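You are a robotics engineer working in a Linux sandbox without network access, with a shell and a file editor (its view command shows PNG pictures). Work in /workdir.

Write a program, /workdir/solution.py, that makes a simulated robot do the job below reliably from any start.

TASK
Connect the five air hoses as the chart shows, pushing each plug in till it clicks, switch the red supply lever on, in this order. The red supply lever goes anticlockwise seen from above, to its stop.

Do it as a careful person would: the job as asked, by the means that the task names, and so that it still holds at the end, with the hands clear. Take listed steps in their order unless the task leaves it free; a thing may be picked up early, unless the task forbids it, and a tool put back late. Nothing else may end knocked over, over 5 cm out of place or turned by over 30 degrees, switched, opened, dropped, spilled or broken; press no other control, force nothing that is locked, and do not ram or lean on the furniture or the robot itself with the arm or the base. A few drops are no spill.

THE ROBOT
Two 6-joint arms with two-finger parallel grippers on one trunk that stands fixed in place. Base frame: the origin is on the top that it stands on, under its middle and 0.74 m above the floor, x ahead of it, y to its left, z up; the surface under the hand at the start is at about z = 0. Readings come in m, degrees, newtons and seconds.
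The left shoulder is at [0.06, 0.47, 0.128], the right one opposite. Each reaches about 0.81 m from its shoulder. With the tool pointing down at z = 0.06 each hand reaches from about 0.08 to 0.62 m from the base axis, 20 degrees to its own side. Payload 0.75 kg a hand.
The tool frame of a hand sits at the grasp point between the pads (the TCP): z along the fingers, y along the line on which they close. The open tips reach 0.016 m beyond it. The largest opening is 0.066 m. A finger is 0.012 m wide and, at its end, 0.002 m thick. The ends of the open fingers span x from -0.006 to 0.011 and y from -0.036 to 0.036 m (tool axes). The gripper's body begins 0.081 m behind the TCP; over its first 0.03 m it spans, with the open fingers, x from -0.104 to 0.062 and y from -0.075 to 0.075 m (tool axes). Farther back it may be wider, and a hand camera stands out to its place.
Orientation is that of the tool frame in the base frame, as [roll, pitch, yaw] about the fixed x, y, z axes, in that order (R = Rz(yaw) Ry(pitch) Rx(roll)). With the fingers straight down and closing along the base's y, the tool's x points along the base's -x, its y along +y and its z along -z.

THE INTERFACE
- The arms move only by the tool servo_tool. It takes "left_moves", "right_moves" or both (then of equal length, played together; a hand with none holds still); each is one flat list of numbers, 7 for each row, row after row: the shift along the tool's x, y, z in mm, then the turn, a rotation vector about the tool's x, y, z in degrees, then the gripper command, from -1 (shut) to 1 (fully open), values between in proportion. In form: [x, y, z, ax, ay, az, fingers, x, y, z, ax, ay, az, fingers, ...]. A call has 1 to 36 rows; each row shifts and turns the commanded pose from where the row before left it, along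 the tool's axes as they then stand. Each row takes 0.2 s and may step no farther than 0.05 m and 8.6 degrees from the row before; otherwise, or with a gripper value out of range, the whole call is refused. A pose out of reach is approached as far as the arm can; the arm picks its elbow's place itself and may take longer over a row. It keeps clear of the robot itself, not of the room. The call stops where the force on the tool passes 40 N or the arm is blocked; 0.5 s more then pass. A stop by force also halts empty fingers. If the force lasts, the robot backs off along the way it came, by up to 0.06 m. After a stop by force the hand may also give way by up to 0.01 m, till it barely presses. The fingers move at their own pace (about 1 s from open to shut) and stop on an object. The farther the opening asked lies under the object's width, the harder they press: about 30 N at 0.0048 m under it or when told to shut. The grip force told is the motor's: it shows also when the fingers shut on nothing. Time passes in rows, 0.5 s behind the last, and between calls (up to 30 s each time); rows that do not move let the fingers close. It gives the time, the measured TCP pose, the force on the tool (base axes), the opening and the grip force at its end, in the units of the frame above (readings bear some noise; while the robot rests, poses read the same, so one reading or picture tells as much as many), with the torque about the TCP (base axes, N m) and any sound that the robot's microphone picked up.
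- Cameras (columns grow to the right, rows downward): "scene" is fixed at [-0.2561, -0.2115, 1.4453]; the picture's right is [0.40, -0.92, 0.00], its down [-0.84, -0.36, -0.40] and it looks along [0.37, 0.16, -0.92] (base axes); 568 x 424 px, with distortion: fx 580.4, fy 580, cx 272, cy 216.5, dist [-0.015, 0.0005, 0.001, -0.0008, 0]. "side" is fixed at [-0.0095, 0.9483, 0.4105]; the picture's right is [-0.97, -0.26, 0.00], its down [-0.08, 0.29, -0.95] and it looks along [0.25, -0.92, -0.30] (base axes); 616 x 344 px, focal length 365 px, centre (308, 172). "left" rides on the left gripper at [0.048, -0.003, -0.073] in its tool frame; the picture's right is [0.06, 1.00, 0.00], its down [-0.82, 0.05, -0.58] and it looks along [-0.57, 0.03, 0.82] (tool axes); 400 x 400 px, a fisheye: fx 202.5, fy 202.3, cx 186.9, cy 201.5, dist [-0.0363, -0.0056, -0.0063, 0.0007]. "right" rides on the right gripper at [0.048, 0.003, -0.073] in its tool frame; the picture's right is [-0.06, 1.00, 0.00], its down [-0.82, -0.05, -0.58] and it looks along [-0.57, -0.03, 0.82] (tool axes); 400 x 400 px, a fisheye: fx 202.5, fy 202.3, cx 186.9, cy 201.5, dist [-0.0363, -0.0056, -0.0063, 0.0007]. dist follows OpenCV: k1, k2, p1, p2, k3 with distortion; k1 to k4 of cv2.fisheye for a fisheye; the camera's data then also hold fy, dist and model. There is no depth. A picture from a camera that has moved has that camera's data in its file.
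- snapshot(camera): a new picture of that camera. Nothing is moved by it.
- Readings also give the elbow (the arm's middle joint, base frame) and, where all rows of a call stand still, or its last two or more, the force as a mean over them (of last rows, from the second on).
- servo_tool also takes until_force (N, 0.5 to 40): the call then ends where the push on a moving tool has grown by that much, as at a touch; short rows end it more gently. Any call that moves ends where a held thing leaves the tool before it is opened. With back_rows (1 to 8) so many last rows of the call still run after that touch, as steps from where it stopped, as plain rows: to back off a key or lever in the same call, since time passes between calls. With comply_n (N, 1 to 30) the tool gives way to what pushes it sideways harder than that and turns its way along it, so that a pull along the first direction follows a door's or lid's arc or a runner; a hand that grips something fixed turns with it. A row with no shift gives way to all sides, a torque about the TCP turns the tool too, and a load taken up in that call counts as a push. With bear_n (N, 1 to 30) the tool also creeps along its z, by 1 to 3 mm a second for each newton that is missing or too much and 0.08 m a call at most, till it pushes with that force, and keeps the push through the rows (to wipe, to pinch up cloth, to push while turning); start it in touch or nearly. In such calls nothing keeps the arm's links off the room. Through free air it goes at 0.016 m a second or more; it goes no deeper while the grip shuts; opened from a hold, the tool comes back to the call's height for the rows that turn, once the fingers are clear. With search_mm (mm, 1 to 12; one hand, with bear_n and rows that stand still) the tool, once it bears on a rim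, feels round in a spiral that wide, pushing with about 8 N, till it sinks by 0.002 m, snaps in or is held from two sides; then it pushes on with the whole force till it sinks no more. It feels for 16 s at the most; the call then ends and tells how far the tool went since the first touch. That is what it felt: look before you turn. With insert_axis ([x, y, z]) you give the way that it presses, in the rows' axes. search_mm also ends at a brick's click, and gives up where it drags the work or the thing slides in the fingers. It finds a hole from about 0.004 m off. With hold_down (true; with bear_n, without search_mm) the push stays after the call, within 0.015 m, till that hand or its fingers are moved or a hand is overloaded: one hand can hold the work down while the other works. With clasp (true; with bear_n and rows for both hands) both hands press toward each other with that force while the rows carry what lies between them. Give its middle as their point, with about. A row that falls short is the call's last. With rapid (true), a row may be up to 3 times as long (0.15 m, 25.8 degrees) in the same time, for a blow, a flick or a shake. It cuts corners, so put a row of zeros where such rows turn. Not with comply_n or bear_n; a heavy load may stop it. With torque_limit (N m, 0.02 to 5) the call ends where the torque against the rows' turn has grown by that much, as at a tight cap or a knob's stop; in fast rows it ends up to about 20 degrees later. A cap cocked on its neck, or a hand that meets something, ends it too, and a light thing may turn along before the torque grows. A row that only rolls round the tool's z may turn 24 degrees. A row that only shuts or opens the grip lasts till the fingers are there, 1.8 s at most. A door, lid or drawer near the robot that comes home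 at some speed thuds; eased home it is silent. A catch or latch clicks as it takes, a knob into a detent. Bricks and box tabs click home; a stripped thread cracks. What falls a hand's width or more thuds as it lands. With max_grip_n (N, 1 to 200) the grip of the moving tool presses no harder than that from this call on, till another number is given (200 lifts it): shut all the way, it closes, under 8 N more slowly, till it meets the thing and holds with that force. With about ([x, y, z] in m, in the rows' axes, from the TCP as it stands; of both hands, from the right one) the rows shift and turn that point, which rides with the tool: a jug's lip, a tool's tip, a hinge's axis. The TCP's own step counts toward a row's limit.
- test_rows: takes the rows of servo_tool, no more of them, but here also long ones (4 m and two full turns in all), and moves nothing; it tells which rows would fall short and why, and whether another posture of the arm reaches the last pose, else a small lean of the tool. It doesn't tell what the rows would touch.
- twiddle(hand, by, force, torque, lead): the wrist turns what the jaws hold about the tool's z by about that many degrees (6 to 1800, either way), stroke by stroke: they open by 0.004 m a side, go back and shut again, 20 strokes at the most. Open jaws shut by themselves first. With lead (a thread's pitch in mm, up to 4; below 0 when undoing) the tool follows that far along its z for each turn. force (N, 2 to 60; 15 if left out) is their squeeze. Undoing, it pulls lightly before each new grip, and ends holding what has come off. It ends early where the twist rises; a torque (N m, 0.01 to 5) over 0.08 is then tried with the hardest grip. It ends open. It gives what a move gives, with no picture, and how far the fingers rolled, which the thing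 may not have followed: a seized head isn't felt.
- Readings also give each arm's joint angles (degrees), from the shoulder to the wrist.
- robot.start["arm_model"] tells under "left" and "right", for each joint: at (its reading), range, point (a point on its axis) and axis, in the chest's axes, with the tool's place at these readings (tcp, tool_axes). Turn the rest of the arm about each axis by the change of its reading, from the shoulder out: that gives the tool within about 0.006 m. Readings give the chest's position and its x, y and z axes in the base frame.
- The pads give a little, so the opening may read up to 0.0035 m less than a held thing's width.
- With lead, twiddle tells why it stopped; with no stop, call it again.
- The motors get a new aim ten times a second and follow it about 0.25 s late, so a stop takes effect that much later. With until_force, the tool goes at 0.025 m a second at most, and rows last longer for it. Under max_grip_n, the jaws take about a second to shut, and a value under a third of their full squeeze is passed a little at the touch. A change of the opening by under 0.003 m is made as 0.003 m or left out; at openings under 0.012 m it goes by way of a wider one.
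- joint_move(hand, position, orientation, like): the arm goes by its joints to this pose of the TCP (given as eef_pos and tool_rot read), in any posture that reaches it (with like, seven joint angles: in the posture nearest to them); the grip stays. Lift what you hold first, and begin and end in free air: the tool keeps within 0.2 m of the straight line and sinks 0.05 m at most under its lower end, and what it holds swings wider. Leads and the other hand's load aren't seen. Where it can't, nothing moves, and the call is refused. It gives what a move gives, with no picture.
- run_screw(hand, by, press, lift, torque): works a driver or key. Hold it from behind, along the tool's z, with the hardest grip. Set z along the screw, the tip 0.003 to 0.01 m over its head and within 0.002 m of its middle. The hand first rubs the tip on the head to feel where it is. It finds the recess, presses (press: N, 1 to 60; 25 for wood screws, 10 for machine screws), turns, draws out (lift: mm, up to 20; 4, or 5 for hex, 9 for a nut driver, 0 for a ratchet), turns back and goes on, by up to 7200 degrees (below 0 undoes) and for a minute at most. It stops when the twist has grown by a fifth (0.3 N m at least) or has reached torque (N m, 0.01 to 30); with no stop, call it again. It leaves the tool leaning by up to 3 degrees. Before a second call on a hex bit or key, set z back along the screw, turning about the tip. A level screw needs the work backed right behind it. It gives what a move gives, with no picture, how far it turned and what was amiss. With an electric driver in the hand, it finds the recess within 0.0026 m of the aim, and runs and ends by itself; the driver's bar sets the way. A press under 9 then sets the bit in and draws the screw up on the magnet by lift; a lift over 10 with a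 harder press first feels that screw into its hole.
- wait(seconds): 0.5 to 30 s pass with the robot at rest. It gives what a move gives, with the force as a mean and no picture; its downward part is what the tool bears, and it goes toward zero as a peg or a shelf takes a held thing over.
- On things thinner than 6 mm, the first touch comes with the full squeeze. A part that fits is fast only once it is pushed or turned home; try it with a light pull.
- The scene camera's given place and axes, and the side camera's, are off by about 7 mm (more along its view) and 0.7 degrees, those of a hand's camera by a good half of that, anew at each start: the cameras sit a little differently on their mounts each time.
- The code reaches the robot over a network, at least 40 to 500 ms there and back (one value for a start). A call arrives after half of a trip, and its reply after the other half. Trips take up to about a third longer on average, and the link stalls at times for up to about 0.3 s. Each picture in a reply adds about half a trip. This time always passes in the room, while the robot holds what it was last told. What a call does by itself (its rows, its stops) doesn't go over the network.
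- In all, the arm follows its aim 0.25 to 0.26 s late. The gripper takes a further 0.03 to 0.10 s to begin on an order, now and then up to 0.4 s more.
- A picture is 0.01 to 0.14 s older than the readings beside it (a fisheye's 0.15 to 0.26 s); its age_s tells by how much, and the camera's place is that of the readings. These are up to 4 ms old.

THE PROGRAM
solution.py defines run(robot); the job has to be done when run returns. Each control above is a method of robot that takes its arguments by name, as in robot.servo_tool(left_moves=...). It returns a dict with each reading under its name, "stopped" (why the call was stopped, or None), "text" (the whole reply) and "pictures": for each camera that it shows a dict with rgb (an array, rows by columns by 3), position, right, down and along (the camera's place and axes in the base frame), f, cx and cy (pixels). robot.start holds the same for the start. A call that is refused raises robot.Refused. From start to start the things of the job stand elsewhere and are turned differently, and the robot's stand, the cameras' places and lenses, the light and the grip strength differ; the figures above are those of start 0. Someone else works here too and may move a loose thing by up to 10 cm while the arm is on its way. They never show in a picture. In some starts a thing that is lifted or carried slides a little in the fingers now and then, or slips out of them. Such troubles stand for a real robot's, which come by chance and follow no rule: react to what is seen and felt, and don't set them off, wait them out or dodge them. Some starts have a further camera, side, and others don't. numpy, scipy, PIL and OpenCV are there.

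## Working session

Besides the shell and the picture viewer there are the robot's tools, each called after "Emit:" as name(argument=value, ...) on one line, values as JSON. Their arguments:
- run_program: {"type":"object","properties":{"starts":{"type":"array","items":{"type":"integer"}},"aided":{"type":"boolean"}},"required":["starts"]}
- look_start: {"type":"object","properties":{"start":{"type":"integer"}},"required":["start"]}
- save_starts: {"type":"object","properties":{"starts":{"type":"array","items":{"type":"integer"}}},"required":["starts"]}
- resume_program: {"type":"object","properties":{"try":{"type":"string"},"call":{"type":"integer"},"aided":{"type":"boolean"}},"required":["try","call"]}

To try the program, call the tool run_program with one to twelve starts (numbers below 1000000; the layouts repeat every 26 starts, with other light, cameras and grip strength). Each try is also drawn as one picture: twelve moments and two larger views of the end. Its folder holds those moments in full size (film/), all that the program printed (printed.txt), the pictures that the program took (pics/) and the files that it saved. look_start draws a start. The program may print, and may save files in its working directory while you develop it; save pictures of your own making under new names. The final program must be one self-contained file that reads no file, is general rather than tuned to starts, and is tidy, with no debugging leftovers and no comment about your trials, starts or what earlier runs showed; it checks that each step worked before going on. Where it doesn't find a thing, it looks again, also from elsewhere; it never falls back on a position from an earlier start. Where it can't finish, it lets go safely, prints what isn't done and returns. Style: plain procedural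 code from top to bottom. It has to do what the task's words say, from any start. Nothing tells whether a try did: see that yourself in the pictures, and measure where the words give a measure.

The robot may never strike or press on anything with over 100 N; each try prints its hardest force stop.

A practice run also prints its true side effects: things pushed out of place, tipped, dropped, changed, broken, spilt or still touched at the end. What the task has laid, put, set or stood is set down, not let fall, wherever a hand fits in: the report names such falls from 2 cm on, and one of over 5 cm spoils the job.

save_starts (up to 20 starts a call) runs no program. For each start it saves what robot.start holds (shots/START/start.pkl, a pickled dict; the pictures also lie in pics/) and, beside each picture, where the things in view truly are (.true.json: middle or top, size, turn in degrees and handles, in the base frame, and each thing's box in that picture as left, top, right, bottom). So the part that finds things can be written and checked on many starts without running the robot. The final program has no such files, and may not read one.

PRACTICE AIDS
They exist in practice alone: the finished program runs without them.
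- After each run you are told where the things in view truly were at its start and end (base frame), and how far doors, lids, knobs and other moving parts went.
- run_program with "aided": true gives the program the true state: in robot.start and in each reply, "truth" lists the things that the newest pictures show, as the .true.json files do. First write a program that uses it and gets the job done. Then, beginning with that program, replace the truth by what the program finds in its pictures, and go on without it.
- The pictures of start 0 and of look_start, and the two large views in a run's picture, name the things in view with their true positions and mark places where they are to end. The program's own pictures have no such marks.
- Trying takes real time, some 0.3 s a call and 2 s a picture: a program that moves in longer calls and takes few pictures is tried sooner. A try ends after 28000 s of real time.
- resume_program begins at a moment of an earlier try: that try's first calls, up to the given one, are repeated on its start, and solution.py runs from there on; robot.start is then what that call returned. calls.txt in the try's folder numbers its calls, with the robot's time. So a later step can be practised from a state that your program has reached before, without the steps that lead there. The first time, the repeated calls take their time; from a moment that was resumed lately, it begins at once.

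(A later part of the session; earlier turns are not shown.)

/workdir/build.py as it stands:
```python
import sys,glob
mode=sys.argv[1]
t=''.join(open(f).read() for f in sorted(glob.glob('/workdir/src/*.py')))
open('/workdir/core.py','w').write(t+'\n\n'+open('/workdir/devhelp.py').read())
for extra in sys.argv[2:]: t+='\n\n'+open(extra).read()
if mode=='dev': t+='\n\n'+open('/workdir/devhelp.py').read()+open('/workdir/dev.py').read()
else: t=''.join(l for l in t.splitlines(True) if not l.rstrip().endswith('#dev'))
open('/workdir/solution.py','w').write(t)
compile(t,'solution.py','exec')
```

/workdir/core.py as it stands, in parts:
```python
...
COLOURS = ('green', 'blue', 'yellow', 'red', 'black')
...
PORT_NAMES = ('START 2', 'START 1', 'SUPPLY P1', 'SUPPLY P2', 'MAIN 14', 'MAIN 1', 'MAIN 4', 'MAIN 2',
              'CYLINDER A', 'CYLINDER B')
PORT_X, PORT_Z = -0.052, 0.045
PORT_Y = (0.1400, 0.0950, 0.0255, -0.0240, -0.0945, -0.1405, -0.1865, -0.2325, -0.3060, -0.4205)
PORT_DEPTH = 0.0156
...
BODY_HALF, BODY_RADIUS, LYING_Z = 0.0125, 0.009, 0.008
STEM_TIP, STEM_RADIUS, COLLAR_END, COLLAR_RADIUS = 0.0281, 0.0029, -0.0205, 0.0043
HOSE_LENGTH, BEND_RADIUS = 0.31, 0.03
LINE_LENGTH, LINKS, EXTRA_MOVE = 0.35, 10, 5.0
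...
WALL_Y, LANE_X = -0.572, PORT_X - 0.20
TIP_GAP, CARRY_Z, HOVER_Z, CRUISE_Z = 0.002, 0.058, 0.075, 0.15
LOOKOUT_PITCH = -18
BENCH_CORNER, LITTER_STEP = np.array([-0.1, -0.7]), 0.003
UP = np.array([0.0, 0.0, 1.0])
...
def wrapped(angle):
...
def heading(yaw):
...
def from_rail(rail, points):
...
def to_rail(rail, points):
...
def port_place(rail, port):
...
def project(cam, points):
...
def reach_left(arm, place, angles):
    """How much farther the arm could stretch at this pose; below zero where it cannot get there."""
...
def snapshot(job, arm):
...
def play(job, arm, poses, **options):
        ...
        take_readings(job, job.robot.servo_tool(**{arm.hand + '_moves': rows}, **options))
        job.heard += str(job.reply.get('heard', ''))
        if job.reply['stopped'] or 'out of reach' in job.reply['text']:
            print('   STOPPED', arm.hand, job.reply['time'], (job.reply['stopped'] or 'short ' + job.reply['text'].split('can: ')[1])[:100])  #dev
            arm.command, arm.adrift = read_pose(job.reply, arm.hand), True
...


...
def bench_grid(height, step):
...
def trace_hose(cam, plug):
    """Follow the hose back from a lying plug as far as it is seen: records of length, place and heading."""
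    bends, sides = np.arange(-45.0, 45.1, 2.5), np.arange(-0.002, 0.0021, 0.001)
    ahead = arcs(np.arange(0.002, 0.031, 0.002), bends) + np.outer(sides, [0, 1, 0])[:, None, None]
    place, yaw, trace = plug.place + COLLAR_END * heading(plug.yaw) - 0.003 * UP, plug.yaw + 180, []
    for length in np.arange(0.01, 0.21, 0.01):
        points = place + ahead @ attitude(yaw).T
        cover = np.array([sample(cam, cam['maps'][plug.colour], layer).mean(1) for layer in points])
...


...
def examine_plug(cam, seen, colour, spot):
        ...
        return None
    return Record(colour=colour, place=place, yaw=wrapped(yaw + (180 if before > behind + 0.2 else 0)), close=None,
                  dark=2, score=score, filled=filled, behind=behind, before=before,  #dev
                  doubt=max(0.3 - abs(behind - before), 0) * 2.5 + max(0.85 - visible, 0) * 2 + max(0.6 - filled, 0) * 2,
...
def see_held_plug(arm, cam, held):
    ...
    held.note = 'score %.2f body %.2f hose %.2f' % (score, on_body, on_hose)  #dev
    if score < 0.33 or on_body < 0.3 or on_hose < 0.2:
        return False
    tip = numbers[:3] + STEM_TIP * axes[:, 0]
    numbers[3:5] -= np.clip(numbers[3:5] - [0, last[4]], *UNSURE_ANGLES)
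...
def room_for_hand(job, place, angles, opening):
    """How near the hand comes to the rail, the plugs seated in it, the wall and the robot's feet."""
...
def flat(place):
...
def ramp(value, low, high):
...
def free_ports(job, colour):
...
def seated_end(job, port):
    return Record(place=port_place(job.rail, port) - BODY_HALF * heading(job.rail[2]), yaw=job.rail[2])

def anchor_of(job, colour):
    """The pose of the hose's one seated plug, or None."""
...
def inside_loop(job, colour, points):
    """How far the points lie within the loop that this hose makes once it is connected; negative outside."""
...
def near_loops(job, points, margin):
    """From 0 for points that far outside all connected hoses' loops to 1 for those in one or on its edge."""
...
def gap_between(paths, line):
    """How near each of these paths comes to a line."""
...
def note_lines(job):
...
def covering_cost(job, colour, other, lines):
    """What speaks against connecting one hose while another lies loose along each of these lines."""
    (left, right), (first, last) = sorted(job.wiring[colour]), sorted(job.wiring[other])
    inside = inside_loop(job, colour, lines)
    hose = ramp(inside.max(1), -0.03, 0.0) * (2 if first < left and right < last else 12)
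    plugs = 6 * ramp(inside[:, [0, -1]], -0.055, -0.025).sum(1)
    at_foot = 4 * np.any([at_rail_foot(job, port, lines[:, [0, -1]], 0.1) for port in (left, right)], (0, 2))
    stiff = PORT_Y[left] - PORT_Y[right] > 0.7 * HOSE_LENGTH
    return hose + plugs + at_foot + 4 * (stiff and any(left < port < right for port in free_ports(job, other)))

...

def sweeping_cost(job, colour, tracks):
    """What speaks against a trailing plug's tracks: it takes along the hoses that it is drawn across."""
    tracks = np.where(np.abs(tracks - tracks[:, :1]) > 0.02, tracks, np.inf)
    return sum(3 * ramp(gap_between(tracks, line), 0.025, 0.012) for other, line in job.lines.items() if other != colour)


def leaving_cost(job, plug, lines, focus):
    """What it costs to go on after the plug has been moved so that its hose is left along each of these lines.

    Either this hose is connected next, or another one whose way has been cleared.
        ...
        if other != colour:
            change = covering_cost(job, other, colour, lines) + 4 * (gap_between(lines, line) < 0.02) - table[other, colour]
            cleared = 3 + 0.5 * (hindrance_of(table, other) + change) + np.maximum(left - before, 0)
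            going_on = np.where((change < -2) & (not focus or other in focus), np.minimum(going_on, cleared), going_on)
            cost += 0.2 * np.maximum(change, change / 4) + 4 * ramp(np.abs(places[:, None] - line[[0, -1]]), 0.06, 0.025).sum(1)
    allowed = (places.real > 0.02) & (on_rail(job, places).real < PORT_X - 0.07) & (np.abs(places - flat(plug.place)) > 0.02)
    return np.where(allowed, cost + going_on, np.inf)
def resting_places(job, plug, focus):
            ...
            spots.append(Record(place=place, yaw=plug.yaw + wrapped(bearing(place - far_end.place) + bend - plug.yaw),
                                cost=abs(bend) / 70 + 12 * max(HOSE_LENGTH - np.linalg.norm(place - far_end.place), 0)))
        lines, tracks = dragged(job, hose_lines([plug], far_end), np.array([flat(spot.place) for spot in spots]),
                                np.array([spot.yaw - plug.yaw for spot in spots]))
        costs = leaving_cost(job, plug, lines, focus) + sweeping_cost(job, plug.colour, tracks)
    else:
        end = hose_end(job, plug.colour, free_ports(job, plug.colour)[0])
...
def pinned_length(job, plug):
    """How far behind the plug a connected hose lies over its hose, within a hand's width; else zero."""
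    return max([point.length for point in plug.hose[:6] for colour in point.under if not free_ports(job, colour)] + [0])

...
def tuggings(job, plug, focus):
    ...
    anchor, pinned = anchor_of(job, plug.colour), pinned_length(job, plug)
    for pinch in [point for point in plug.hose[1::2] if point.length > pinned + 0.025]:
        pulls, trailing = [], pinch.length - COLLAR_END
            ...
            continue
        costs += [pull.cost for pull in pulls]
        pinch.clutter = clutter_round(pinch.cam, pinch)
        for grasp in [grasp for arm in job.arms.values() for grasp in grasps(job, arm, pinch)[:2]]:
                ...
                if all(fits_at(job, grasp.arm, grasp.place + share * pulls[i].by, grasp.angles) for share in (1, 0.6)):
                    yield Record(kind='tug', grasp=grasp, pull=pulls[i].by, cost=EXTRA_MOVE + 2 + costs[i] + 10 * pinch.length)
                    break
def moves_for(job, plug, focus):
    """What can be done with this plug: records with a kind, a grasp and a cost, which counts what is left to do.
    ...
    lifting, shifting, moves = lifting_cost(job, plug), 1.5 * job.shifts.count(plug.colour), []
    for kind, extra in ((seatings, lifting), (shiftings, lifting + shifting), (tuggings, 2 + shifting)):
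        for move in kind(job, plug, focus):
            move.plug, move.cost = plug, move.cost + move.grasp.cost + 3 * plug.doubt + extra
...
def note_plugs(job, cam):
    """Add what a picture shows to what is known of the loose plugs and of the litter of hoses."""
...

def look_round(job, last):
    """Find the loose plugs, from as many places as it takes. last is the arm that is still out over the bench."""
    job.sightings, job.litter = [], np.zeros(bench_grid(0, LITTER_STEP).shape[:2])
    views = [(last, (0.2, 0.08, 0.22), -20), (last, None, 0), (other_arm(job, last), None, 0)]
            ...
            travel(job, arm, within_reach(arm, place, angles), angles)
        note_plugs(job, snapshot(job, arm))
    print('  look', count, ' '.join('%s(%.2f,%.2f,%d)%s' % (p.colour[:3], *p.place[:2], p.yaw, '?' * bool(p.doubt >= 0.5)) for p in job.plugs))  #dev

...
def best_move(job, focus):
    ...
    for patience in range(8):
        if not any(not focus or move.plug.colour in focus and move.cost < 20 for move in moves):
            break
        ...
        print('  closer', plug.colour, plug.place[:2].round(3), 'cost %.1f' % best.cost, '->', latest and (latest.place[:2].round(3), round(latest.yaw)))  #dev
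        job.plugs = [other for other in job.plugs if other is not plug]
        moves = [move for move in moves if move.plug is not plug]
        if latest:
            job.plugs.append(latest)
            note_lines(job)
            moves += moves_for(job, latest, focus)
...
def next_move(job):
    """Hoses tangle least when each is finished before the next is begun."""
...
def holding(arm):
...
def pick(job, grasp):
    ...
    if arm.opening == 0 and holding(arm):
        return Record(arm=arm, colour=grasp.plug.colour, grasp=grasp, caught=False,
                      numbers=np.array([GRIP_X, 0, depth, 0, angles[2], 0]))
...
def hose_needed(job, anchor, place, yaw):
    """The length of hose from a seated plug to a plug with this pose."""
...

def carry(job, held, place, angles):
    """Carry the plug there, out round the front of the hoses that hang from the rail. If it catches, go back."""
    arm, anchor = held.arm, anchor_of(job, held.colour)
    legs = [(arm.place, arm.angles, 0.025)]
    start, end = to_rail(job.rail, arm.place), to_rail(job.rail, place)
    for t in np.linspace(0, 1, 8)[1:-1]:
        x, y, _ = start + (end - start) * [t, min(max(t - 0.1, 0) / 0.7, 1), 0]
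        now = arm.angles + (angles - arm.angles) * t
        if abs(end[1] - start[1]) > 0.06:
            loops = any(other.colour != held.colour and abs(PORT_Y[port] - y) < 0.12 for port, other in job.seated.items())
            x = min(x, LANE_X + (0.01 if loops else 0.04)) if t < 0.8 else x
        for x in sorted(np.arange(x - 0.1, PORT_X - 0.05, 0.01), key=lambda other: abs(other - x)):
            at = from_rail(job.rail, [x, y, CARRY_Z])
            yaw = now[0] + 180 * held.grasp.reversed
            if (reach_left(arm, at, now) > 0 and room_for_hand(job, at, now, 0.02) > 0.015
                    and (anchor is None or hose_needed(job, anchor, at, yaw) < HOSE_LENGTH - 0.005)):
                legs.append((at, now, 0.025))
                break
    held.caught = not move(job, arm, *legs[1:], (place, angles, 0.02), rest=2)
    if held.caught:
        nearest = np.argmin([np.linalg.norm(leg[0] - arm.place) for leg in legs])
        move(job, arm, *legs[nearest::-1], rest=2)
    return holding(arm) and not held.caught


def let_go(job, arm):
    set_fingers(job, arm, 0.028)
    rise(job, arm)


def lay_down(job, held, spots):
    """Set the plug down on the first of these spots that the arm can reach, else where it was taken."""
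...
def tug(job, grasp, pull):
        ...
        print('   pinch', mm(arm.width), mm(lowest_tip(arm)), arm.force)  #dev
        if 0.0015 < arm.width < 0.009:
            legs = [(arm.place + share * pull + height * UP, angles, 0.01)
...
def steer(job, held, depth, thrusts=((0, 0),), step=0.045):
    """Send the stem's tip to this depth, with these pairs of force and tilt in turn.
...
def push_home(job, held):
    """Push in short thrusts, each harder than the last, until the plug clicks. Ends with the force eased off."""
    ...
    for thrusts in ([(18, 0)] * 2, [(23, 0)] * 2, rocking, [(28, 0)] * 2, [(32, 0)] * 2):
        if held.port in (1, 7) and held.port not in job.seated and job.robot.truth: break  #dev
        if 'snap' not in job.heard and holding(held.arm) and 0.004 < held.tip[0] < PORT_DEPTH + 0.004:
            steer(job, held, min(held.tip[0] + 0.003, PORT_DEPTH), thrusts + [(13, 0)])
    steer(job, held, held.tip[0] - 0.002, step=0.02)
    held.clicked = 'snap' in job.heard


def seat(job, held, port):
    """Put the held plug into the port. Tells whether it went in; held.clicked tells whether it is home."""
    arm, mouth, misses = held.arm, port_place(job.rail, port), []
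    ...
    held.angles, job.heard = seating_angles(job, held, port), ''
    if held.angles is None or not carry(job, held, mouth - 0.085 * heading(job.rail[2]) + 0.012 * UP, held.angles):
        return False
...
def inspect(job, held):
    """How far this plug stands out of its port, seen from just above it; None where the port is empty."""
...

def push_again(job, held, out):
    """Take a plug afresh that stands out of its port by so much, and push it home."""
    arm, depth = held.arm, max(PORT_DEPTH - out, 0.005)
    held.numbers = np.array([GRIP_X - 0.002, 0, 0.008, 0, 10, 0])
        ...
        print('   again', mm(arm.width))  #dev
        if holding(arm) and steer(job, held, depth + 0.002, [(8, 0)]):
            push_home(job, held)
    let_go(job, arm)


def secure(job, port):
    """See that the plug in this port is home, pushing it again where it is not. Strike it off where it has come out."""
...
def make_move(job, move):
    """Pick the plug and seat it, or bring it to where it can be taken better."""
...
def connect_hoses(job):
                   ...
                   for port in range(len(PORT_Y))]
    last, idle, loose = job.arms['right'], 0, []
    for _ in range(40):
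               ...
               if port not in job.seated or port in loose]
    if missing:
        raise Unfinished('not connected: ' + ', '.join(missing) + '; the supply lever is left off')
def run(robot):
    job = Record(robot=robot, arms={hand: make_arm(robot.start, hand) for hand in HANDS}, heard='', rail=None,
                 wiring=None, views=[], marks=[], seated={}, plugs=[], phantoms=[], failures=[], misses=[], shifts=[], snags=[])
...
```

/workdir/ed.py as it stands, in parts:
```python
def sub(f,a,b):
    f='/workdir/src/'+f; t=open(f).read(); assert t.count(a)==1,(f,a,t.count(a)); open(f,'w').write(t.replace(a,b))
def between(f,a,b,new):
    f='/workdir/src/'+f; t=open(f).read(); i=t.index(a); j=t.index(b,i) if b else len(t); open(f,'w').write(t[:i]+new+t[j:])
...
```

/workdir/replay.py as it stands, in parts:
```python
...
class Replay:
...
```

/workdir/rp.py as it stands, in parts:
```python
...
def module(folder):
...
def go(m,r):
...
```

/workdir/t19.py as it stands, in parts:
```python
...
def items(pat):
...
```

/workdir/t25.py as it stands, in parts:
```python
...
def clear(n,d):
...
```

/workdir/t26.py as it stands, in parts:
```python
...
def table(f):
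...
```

```bash
cd /workdir && python3 - <<'E'
from ed import *
sub(P,'at_foot + 4 * (stiff','at_foot + 8 * (stiff')
E
python3 build.py dev && python3 psim.py -v 3 | cut -c1-210; python3 psim.py 3 17 21
```

```text
0 {'gre': np.float64(23.7), 'blu': np.float64(59.6), 'yel': np.float64(50.0), 'red': np.float64(48.3), 'bla': np.float64(22.0)} 7.4 blu [ 0.11 -0.23] | 7.8 red [0.08 0.21] | 8.4 red [0.08 0.21] | 8.9 blu [ 0.2 
1 {'gre': np.float64(23.7), 'blu': np.float64(59.6), 'yel': np.float64(50.0), 'red': np.float64(26.3), 'bla': np.float64(0.0)} 7.8 red [0.08 0.21] | 8.4 red [0.08 0.21] | 8.6 bla [0.05 0.25] | 8.8 bla [0.05 0.2
2 {'gre': np.float64(1.7), 'blu': np.float64(48.8), 'yel': np.float64(32.0), 'red': np.float64(26.3), 'bla': np.float64(0.0)} 3.8 gre SUPPLY P1 | 6.2 gre START 1 | 7.4 gre [ 0.08 -0.11] | 7.5 gre [ 0.08 -0.11] 
3 {'gre': np.float64(1.7), 'blu': np.float64(31.9), 'yel': np.float64(34.0), 'red': np.float64(17.3), 'bla': np.float64(0.0)} 5.1 gre START 1 | 13.2 gre [0.23 0.34] | 13.2 gre [0.23 0.34]
4 {'blu': np.float64(26.8), 'yel': np.float64(8.0), 'red': np.float64(17.3), 'bla': np.float64(0.0)} 9.1 bla [0.08 0.13] | 9.1 bla [ 0.14 -0.03] | 9.2 bla [0.08 0.13] | 9.8 bla MAIN 2 | 9.9 yel START 2
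5 {'blu': np.float64(13.5), 'yel': np.float64(8.0), 'red': np.float64(5.9), 'bla': np.float64(0.0)} 0.6 bla CYLINDER B | 3.6 bla MAIN 2 | 5.2 bla [ 0.17 -0.23] | 5.6 bla [ 0.17 -0.23] | 6.1 bla [0.11 0.13]
6 {'blu': np.float64(13.5), 'yel': np.float64(8.0), 'red': np.float64(5.1), 'bla': np.float64(0.0)} 0.1 bla MAIN 2 | 5.7 bla [ 0.08 -0.1 ] | 6.6 bla [ 0.08 -0.1 ] | 8.1 bla [ 0.12 -0.08] | 10.9 bla [ 0.08 -0.1 
7 {'blu': np.float64(13.5), 'yel': np.float64(8.0), 'red': np.float64(5.1)} 6.4 yel [ 0.11 -0.07] | 6.4 yel [ 0.11 -0.07] | 6.4 yel [ 0.11 -0.07] | 8.8 yel START 2 | 10.4 yel [0.11 0.09]
8 {'blu': np.float64(0.0), 'yel': np.float64(8.0), 'red': np.float64(0.0)} 7.3 red [ 0.17 -0.07] | 8.6 blu [ 0.17 -0.03] | 9.1 blu [ 0.2  -0.03] | 9.2 red [ 0.14 -0.03] | 9.4 yel START 2
9 {'blu': np.float64(7.0), 'yel': np.float64(8.0), 'red': np.float64(0.0)} 0.0 red CYLINDER A | 3.6 red MAIN 4 | 8.5 red [ 0.2  -0.07] | 8.5 red [ 0.2  -0.07] | 8.5 red [ 0.2  -0.07]
10 {'blu': np.float64(10.2), 'yel': np.float64(8.0), 'red': np.float64(0.0)} 1.0 red MAIN 4 | 4.6 red MAIN 4 | 8.7 red [ 0.02 -0.26] | 9.4 red [ 0.02 -0.12] | 10.1 red [0.17 0.01]
11 {'blu': np.float64(0.0), 'yel': np.float64(8.0)} 6.5 blu [ 0.2  -0.03] | 6.9 blu [ 0.2  -0.03] | 9.4 yel START 2 | 13.0 yel MAIN 14 | 13.1 yel [0.17 0.25]
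12 {'blu': np.float64(0.0), 'yel': np.float64(8.0)} 0.0 blu MAIN 1 | 7.4 blu [0.2  0.01] | 7.4 blu [0.2  0.01] | 7.8 blu [0.2  0.01] | 7.9 blu SUPPLY P2
13 {'blu': np.float64(0.0), 'yel': np.float64(23.5)} 0.0 blu SUPPLY P2 | 8.7 blu [0.08 0.18] | 8.7 blu [0.08 0.18] | 17.9 blu [0.06 0.11]
14 {'yel': 0} 1.4 yel START 2 | 5.0 yel MAIN 14 | 5.1 yel [0.17 0.25] | 6.0 yel [0.17 0.25] | 6.2 yel [ 0.11 -0.23]
15 {'yel': 0} 0.0 yel MAIN 14 | 2.5 yel MAIN 14 | 5.7 yel [0.08 0.1 ] | 5.7 yel [0.08 0.1 ] | 5.7 yel [0.06 0.13]
3 16 b~(7) r~(7) G2 G1 k~(9) K9 K7 y~(6) r~(7) R8 R6 b~(6) B5 B3 Y0 Y4 7s
3 16 b~(7) r~(7) G2 G1 k~(9) K9 K7 y~(6) r~(7) R8 R6 b~(6) B5 B3 Y0 Y4 7s
17 14 g~ K9 K7 r~ R6 R8 G1 G2!6 y~(9) b~ B5 B3 Y0 Y4 6s
21 12 K9 K7 r~ R6 R8 G1 G2!6 y~(7) B3 B5 Y0 Y4 5s
```

View /workdir/v/a.png

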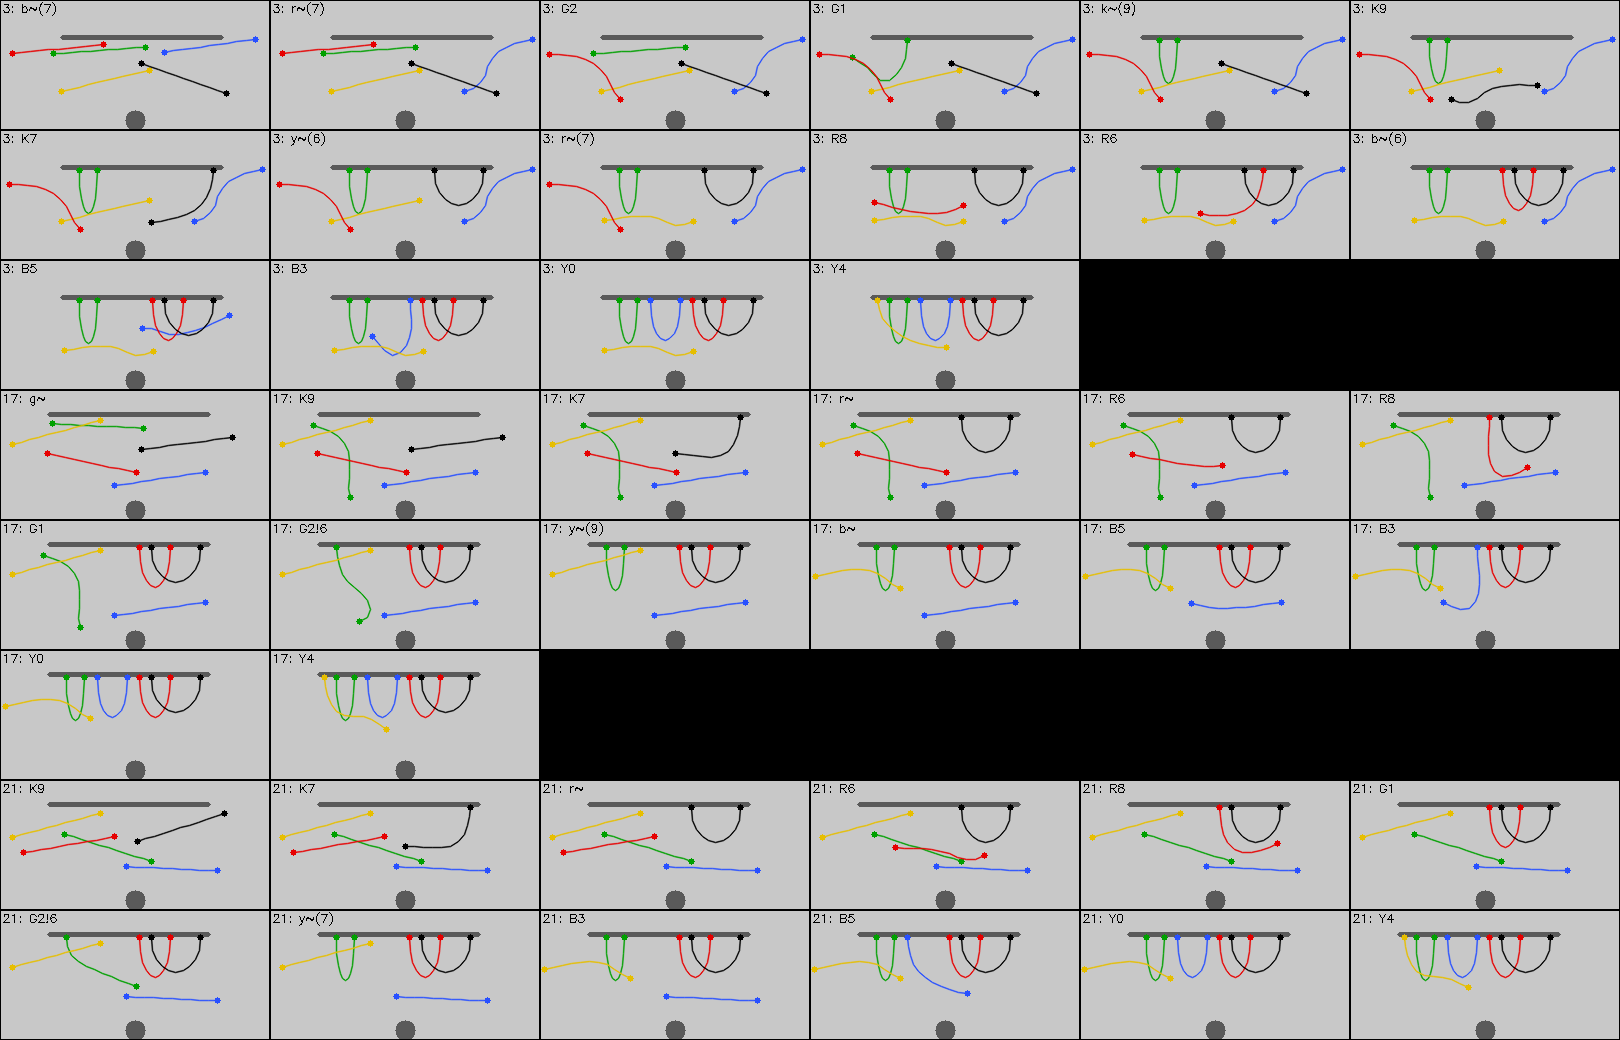

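```bash
cd /workdir && python3 - <<'E'
from ed import *
sub(P,'''    (left, right), (first, last) = sorted(job.wiring[colour]), sorted(job.wiring[other])
    inside = inside_loop(job, colour, lines)
    hose = ramp(inside.max(1), -0.03, 0.0) * (2 if first < left and right < last else 12)
''','''    (left, right), inside = sorted(job.wiring[colour]), inside_loop(job, colour, lines)
    hose = 12 * ramp(inside.max(1), -0.03, 0.0)
''')
between(P,'def sweeping_cost','def leaving_cost','''def sweeping_cost(job, colour, tracks):
    """What speaks against a trailing plug's tracks: it catches on the hoses that it is drawn across."""
    moving = np.abs(tracks - tracks[:, :1]) > 0.02
    loose = sum(ramp(gap_between(np.where(moving, tracks, np.inf), line), 0.025, 0.012)
                for other, line in job.lines.items() if other != colour)
    return 3 * loose + 4 * (moving * near_loops(job, tracks, 0.02)).max(1)


''')
sub(P,'''            change = covering_cost(job, other, colour, lines) + 4 * (gap_between(lines, line) < 0.02) - table[other, colour]
''','''            across = ramp(gap_between(lines, line), 0.03, 0.015)
            change = covering_cost(job, other, colour, lines) + 4 * across - table[other, colour]
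''')
sub(P,'''            cost += 0.2 * np.maximum(change, change / 4) + 4 * ramp(np.abs(places[:, None] - line[[0, -1]]), 0.06, 0.025).sum(1)
''','''            cost += (2 * across + 0.2 * np.maximum(change, change / 4)
                     + 4 * ramp(np.abs(places[:, None] - line[[0, -1]]), 0.06, 0.025).sum(1))
''')
sub(P,'''        costs = leaving_cost(job, plug, lines, focus) + sweeping_cost(job, plug.colour, tracks)
''','''        costs = (leaving_cost(job, plug, lines, focus) + sweeping_cost(job, plug.colour, tracks)
                 + 4 * near_loops(job, lines, 0.02).max(1))
''')
E
python3 build.py dev && python3 psim.py $(seq 0 25) >/tmp/o; cat /tmp/o; python3 psim.py 0 1 12 >/dev/null
```

```text
0 13 r~(7) G2 G1 b~(11) K7 K9 R8 R6 B3 B5 y~ Y0 Y4 6s
1 13 K9 K7 y~ R8 R6 y~(7) g~(7) G1 G2 Y0(8) Y4!8(8) B3 B5 7s
2 13 b~(7) k~ K7 K9 R8 R6 G1 G2 b~(6) B3 B5 Y0 Y4 7s
3 18 b~(8) k~(9) K9 K7!4 y~(10) g~(9) r~(7) R8 R6 y~(8) g~ G1 G2 Y4(8) Y0!8(8) b~(13) B5 B3 11s
4 14 K9 K7!4 g~ r~(7) R6 R8 y~ G1 G2 b~ B3 B5 Y4 Y0 8s
5 13 k~ K7 K9 R8 R6 g~ B5 B3 y~(6) G2 G1 Y0 Y4 6s
6 12 K7 K9 R8 R6 y~ G1 G2 b~ B5 B3 Y0 Y4 5s
7 13 K9 K7 R8 R6 y~(6) g~ G1 G2 b~ B5 B3 Y0 Y4 5s
8 14 K9 K7 y~(6) R8 R6 g~ b~ B5 B3 y~(8) G2 G1 Y0 Y4 6s
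9 11 K9 K7 R6 R8 G2 G1!3 B3 B5 y~ Y0 Y4 4s
10 12 G2 G1 b~ B3 B5 Y0 Y4 k~ K9 K7 R6 R8 5s
11 15 g~(7) K9 K7 r~(10) y~(6) G1 G2 R8(7) b~(6) R6 b~ B3 B5 Y0 Y4 7s
12 14 y~(8) G1 G2 b~(8) B3(6) B5 Y0 Y4 k~(6) K7 K9 r~(8) R8 R6 6s
13 14 K9 K7 r~ R8 R6 g~(6) g~ G1 G2 b~ B3 B5 Y0 Y4 7s
14 12 b~ K7 K9 r~(7) G1 G2!3 R8 R6!4 B3 B5 Y0 Y4 6s
15 12 K7 K9 r~ R8 R6 y~ G2 G1 B3 B5 Y4 Y0 6s
16 12 r~(6) G1 G2 k~ K7 K9 R8 R6 B3 B5 Y0 Y4 6s
17 13 g~(7) K9 K7 R8 R6 y~(8) G1 G2 b~ B5 B3 Y0 Y4 7s
18 14 b~ K9 K7 r~(6) G2 G1 y~(6) R8 R6 b~(7) B5 B3 Y0 Y4 8s
19 14 b~ K9 K7 g~(8) R8 R6 b~ B5 B3 y~(6) G2 G1 Y0 Y4 7s
20 11 K9 K7 R8 R6 G2 G1 b~ B5 B3 Y4 Y0 5s
21 11 K9 K7 R8 R6 y~(6) G1 G2 B3 B5 Y0 Y4 5s
22 12 K7 K9 y~ R8 R6 G2 G1!3 B5 B3 y~(6) Y0 Y4 6s
23 13 K7 K9!4 g~(7) r~(8) R8 R6 G1 G2!5 B3 B5!3 y~ Y0 Y4 6s
24 15 K9 K7!5 g~(15) r~(16) y~(10) y~(12) G1 G2 B3 B5 Y0 Y4 r~(9) R6 R8 8s
25 14 b~(7) K7 K9 r~ R8 R6 y~ G1 G2 b~ B5 B3 Y4 Y0 7s
```

View /workdir/v/a.png

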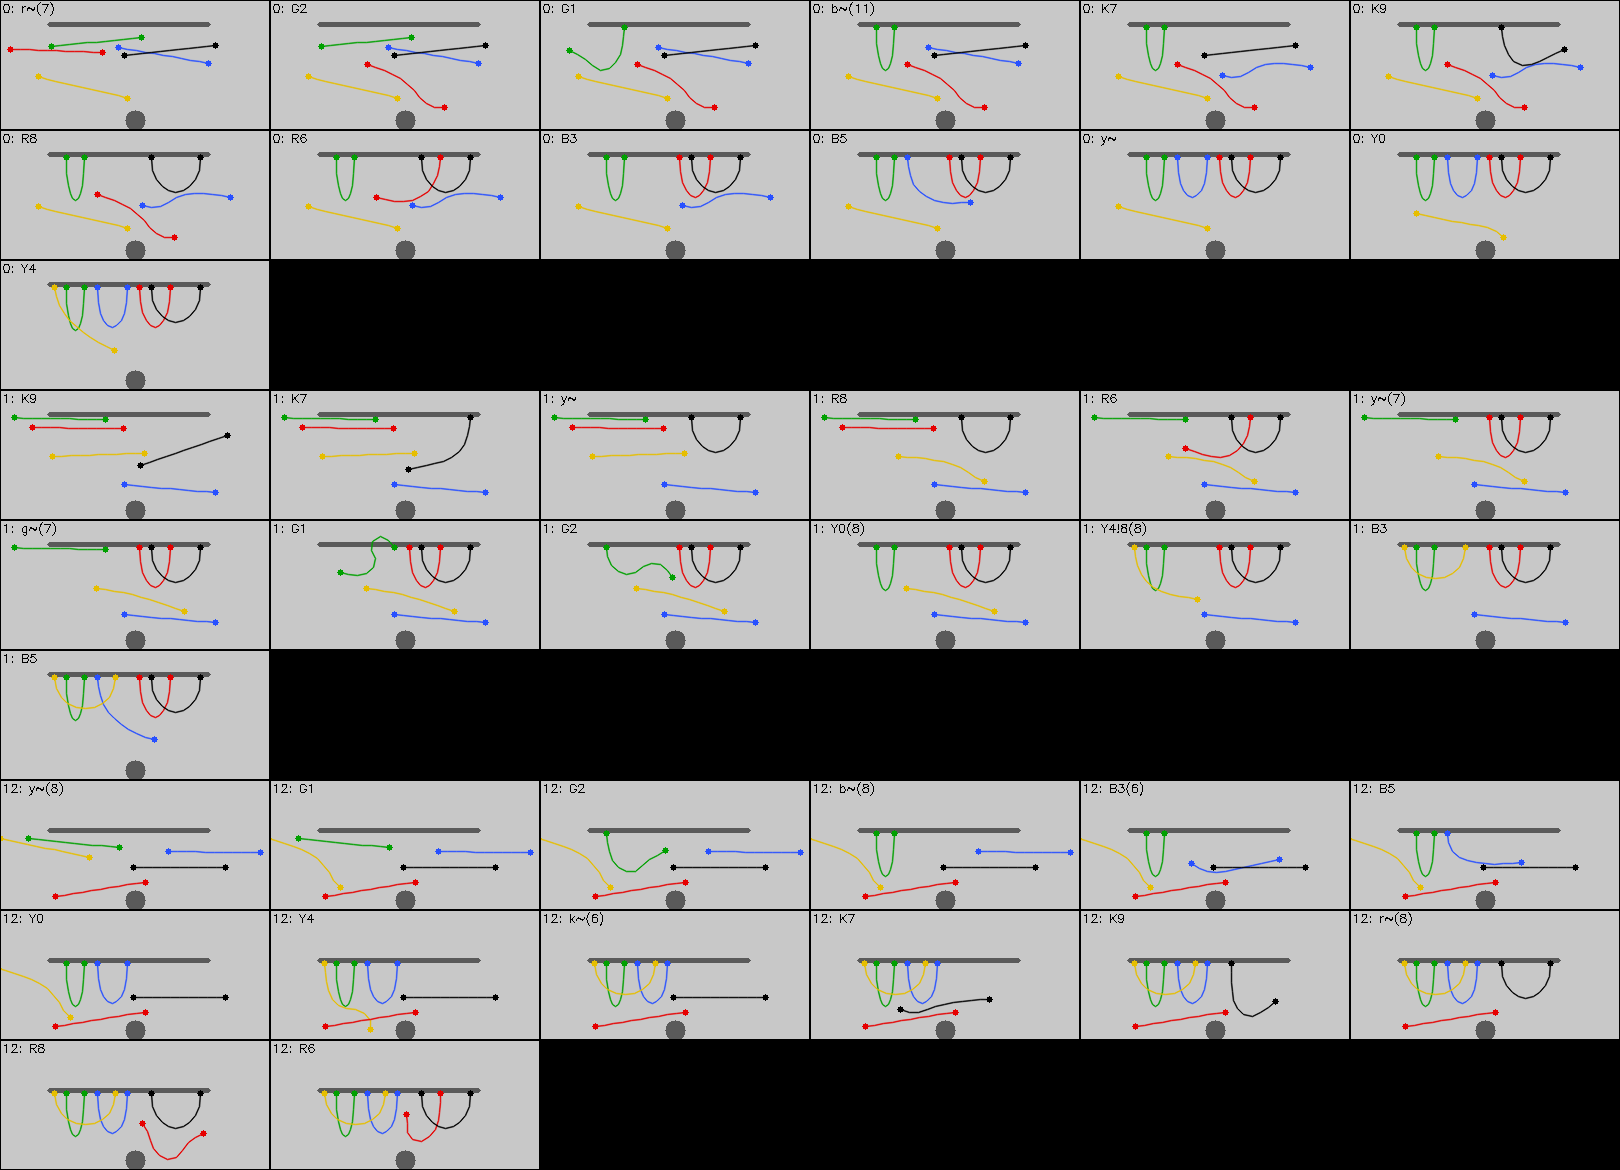

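```bash
cd /workdir && cat > e3.py <<'E'
from ed import *
sub(P,'12 * max(HOSE_LENGTH - np.linalg.norm(place - far_end.place), 0)','30 * max(HOSE_LENGTH - np.linalg.norm(place - far_end.place), 0)')
# tracing from a seated plug too, over the whole length
sub(V,'''    """Follow the hose back from a lying plug as far as it is seen: records of length, place and heading."""''','''    """Follow the hose back from a plug as far as it is seen: records of length, place and heading."""''')
sub(V,'''    place, yaw, trace = plug.place + COLLAR_END * heading(plug.yaw) - 0.003 * UP, plug.yaw + 180, []
    for length in np.arange(0.01, 0.21, 0.01):
        points =''','''    place, yaw, trace = plug.place + COLLAR_END * heading(plug.yaw), plug.yaw + 180, []
    for length in np.arange(0.01, HOSE_LENGTH - 0.015, 0.01):
        place = np.r_[place[:2], 0.005 + (plug.place[2] - LYING_Z) * np.cos(min(length / HANGING_LENGTH, 1) * np.pi / 2) ** 2]
        points =''')
sub(H,'HOSE_LENGTH, BEND_RADIUS = 0.31, 0.03','HOSE_LENGTH, HANGING_LENGTH, BEND_RADIUS = 0.31, 0.18, 0.03')
sub(V,'''close=None,
''','''close=None, hidden=False,
''')
sub(P,'''    return Record(place=port_place(job.rail, port) - BODY_HALF * heading(job.rail[2]), yaw=job.rail[2])''','''    colour = next(colour for colour, ports in job.wiring.items() if port in ports)
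    return Record(colour=colour, place=port_place(job.rail, port) - BODY_HALF * heading(job.rail[2]), yaw=job.rail[2])''')
sub(A,'''def look_round(job, last):''','''def note_hidden_plugs(job, cams):
    """Where a plug has not been found for sure, follow its hose from the other end to tell where it must be."""
    for colour in COLOURS:
        sure = [plug for plug in job.plugs if plug.colour == colour and plug.doubt < 1]
        known = anchor_of(job, colour) or next(iter(sure), None)
        if known is None or len(sure) == len(free_ports(job, colour)):
            continue
        trace = max((trace_hose(cam, known) for cam in cams), key=len)
        if trace and trace[-1].length > 0.12 and trace[-1].place[2] < 0.015:
            place = trace[-1].place - (HOSE_LENGTH - trace[-1].length - COLLAR_END) * heading(trace[-1].yaw)
            hose = [Record(**dict(vars(point), length=HOSE_LENGTH - point.length, yaw=point.yaw + 180))
                    for point in trace[::-1] if point.place[2] < 0.015]
            job.plugs = [plug for plug in job.plugs if plug.colour != colour] + sure + [Record(
                colour=colour, place=np.r_[place[:2], LYING_Z], yaw=wrapped(hose[0].yaw), hose=hose, doubt=1, hidden=True)]


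def look_round(job, last):''')
sub(A,'''    job.sightings, job.litter = [], np.zeros(bench_grid(0, LITTER_STEP).shape[:2])''','''    job.sightings, job.litter, cams = [], np.zeros(bench_grid(0, LITTER_STEP).shape[:2]), []''')
sub(A,'''        note_plugs(job, snapshot(job, arm))
''','''        cams.append(snapshot(job, arm))
        note_plugs(job, cams[-1])
    note_hidden_plugs(job, cams)
''')
sub(A,"'?' * bool(p.doubt >= 0.5))","'?' * bool(p.doubt >= 0.5) + 'H' * p.hidden)")
sub(P,'''    for kind, extra in ((seatings, lifting), (shiftings, lifting + shifting), (tuggings, 2 + shifting)):
''','''    kinds = [] if plug.hidden else [(seatings, lifting), (shiftings, lifting + shifting)]
    for kind, extra in kinds + [(tuggings, 2 + shifting)]:
''')
sub(P,'''if point.length > pinned + 0.025]:''','''if pinned + 0.025 < point.length < 0.21]:''')
sub(P,'''        costs += [pull.cost for pull in pulls]
''','''        costs += [pull.cost + 10 * pinch.length + 8 * near_loops(job, flat(pinch.place), 0.04) for pull in pulls]
''')
sub(P,'cost=EXTRA_MOVE + 2 + costs[i] + 10 * pinch.length)','cost=EXTRA_MOVE + 2 + costs[i])')
sub(P,'''    return max([point.length for point in plug.hose[:6] for colour in point.under if not free_ports(job, colour)] + [0])''','''    return max([point.length for point in plug.hose for colour in point.under
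                if point.length < 0.065 and not free_ports(job, colour)] + [0])''')
sub(A,'''        job.plugs = [other for other in job.plugs if other is not plug]
        moves = [move for move in moves if move.plug is not plug]
        if latest:
            job.plugs.append(latest)
''','''        moves = [move for move in moves if move.plug is not plug or not latest and move.kind == 'tug']
        if latest:
            job.plugs = [other for other in job.plugs if other is not plug] + [latest]
''')
sub(A,'move.plug.colour in focus and move.cost < 20','move.plug.colour in focus and move.cost < 45')
sub(A,'if 0.0015 < arm.width < 0.009:','if 0.0005 < arm.width < 0.007:')
# the way round is known from the bench where the hose was clearly seen
sub(V,'or on_hose < 0.2:\n        return False\n','or on_hose < 0.2 and not held.stem_first:\n        return False\n    held.stem_first = True\n')
sub(A,'grasp=grasp, caught=False,','grasp=grasp, caught=False, stem_first=grasp.plug.plain,')
# carrying over the loops
sub(H,'TIP_GAP, CARRY_Z, HOVER_Z, CRUISE_Z = 0.002, 0.058, 0.075, 0.15','TIP_GAP, CARRY_Z, HOVER_Z, OVER_LOOPS_Z, CRUISE_Z = 0.002, 0.058, 0.075, 0.078, 0.15')
between(A,'def carry(job','def let_go','''def carry(job, held, place, angles):
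    """Carry the plug there, out round the front of the hoses that hang from the rail. If it catches, go back."""
    arm, anchor = held.arm, anchor_of(job, held.colour)

    def clear_of_loops(at):
        height = CARRY_Z + (OVER_LOOPS_Z - CARRY_Z) * near_loops(job, flat(at), 0.04)
        return np.r_[at[:2], height]

    legs = [(clear_of_loops(arm.place), arm.angles, 0.025)]
    start, end = to_rail(job.rail, arm.place), to_rail(job.rail, place)
    for t in np.linspace(0, 1, 8)[1:-1]:
        x, y, _ = start + (end - start) * [t, min(max(t - 0.1, 0) / 0.7, 1), 0]
        now = arm.angles + (angles - arm.angles) * t
        if abs(end[1] - start[1]) > 0.06:
            loops = any(other.colour != held.colour and abs(PORT_Y[port] - y) < 0.12 for port, other in job.seated.items())
            x = min(x, LANE_X + (0.01 if loops else 0.04)) if t < 0.8 else x
        for x in sorted(np.arange(x - 0.1, PORT_X - 0.05, 0.01), key=lambda other: abs(other - x)):
            at = clear_of_loops(from_rail(job.rail, [x, y, 0]))
            yaw = now[0] + 180 * held.grasp.reversed
            if (reach_left(arm, at, now) > 0 and room_for_hand(job, at, now, 0.02) > 0.015
                    and (anchor is None or hose_needed(job, anchor, at, yaw) < HOSE_LENGTH - 0.005)):
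                legs.append((at, now, 0.025))
                break
    held.caught = not move(job, arm, *legs, (clear_of_loops(place), angles, 0.02), rest=2)
    if held.caught:
        nearest = np.argmin([np.linalg.norm(leg[0] - arm.place) for leg in legs])
        move(job, arm, *legs[nearest::-1], rest=2)
    return holding(arm) and not held.caught


''')
sub(A,'mouth - 0.085 * heading(job.rail[2]) + 0.012 * UP, held.angles','mouth - 0.08 * heading(job.rail[2]), held.angles')
# pushing
sub(A,'''        if held.port in (1, 7) and held.port not in job.seated and job.robot.truth: break  #dev
''','')
sub(A,'''    steer(job, held, held.tip[0] - 0.002, step=0.02)
    held.clicked = 'snap' in job.heard
''','''    held.clicked = 'snap' in job.heard
    if held.clicked:
        steer(job, held, held.tip[0] + 0.002, [(16, 0)])
    steer(job, held, held.tip[0] - 0.002, step=0.02)
''')
sub(A,'''    """Take a plug afresh that stands out of its port by so much, and push it home."""
    arm, depth = held.arm, max(PORT_DEPTH - out, 0.005)''','''    """Take a plug afresh that stands out of its port by so much, and push it home. Tells whether one was there."""
    arm, depth, there = held.arm, max(PORT_DEPTH - out, 0.005), True''')
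sub(A,'''        if holding(arm) and steer(job, held, depth + 0.002, [(8, 0)]):
            push_home(job, held)
    let_go(job, arm)
''','''        there = holding(arm)
        if there and steer(job, held, depth + 0.002, [(8, 0)]):
            push_home(job, held)
    let_go(job, arm)
    return there
''')
sub(A,'''            push_again(job, held, out)
            out = inspect(job, held)
''','''            out = inspect(job, held) if push_again(job, held, out) else None
''')
sub(A,"    held.clicked = 'snap' in job.heard\n    if held.clicked:\n","    if 'snap' in job.heard:\n        held.clicked = True\n")
sub(A,'grasp=grasp, caught=False, stem_first=grasp.plug.plain,\n                      numbers','grasp=grasp, caught=False, clicked=False,\n                      stem_first=grasp.plug.plain, numbers')
sub(H,'''        job.heard += str(job.reply.get('heard', ''))
''','''        job.heard += str(job.reply.get('heard', ''))
        job.popped |= 'pop' in str(job.reply.get('heard', ''))
''')
between(M,'    last, idle, loose','    if missing:','''    last, idle, firm = job.arms['right'], 0, []
    for _ in range(45):
        look_round(job, last)
        move = next_move(job)
        if move:
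            make_move(job, move)
            last, idle = move.grasp.arm, 0
        else:
            idle += 1
        if job.popped or idle == 2 or len(job.seated) == len(PORT_Y):
            firm, job.popped = [port for port in sorted(job.seated) if secure(job, port)], False
        if len(job.seated) == len(PORT_Y) or idle == 3:
            break
        if job.reply['time'] > (job.t0 + 500 if hasattr(job, "t0") else 2000): break  #dev
    checked = firm if len(job.seated) == len(PORT_Y) else job.seated
    missing = ['%s hose to %s' % (colour, PORT_NAMES[port]) for colour in COLOURS for port in job.wiring[colour]
               if port not in checked]
''')
sub(M,"heard='', rail=None,","heard='', popped=False, rail=None,")
E
python3 e3.py && python3 build.py dev && cat rp.py && cat > t55.py <<'E'
# hidden plugs: replay a run with its own code up to the Nth look, then try the new tracing on those pictures
from rp import *
import core,copy
from util import *
f=sys.argv[1]; Ns=[int(x) for x in sys.argv[2:]]; m=module(f); r=Replay(f); orig=m.next_move; n=[0]; cams=[]; ims=[]
on=m.note_plugs
def np_(job,cam): cams.append(cam); on(job,cam)
m.note_plugs=np_
def hook(job):
    if n[0] in Ns:
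        j=copy.copy(job); j.plugs=list(job.plugs); E=sys.stderr
        for p in j.plugs: p.hidden=False
        for c in core.COLOURS:
            a=core.anchor_of(j,c)
            if a and core.free_ports(j,c):
                tr=max((core.trace_hose(cam,a) for cam in cams),key=len); print(c,[len(core.trace_hose(cam,a)) for cam in cams],file=E)
                if tr:
                    im=tr[0].cam['rgb'].copy()
                    for p in tr: cv2.circle(im,tuple(core.project(p.cam,p.place).round().astype(int).tolist()),1,(255,0,255),-1)
                    ims.append(im)
        core.note_hidden_plugs(j,cams); core.note_lines(j)
        for p in j.plugs:
            if p.hidden:
                mv=sorted(core.moves_for(j,p,[p.colour]),key=lambda x:x.cost)
                print(n[0],p.colour,p.place.round(3),round(p.yaw),[(round(x.cost),x.grasp.arm.hand,x.grasp.place[:2].round(2),x.pull[:2].round(2)) for x in mv[:2]],file=E)
    if n[0]>=max(Ns): save('a',grid(ims,4)); raise End('')
    n[0]+=1; cams.clear()
    return orig(job)
m.next_move=hook; go(m,r)
E
time python3 t55.py 021_start12 3 4 5 8 9 10 >/dev/null
```

```text
# replay a run with its own solution.py, with hooks
import sys, io, contextlib, importlib.util
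from util import *; from replay import *
def module(folder):
    spec=importlib.util.spec_from_file_location('sol',f'/workdir/runs/{folder}/solution.py'); m=importlib.util.module_from_spec(spec); spec.loader.exec_module(m); return m
def go(m,r):
    with contextlib.redirect_stdout(io.StringIO()):
        try: m._main(r)
        except End as e: print(e,file=sys.stderr)
def stops(folder):
    L=pickle.load(open(f'/workdir/runs/{folder}/log.pkl','rb'))
    for i,(n,k,o) in enumerate(L):
        if o.get('stopped') or o.get('heard'):
            h='left' if 'left_moves' in k else 'right'
            print(i,h,o['time'],o[h+'_eef_pos'],o[h+'_tool_rot'],o.get('heard'),str(o['stopped'])[:110])yellow [29, 29, 0]
yellow [16, 14, 0]
yellow [29, 29, 0, 0, 7, 0, 11]
green [29, 24, 0, 0, 15, 0, 29, 0, 29, 0, 22, 0, 25]
8 green [0.027 0.022 0.008] -118 [(19, 'left', array([0.08, 0.12]), array([0.03, 0.15])), (19, 'left', array([0.08, 0.12]), array([0.03, 0.15]))]
green [0, 0, 25, 15, 0, 29, 0, 29, 0, 22, 0, 25, 0]
9 green [0.027 0.02  0.008] -118 [(19, 'left', array([0.08, 0.12]), array([0.03, 0.15])), (19, 'left', array([0.08, 0.12]), array([0.03, 0.15]))]
green [0, 0, 24, 15, 0, 29, 0, 29, 0, 22, 0, 25, 0]
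black [21, 20, 0, 0, 13, 0, 21, 0, 22, 0, 21, 0, 19]
10 green [0.027 0.019 0.008] -118 [(19, 'left', array([0.08, 0.12]), array([0.03, 0.15])), (19, 'left', array([0.08, 0.12]), array([0.03, 0.15]))]


real	1m59.689s
user	1m57.569s
sys	0m1.216s
```

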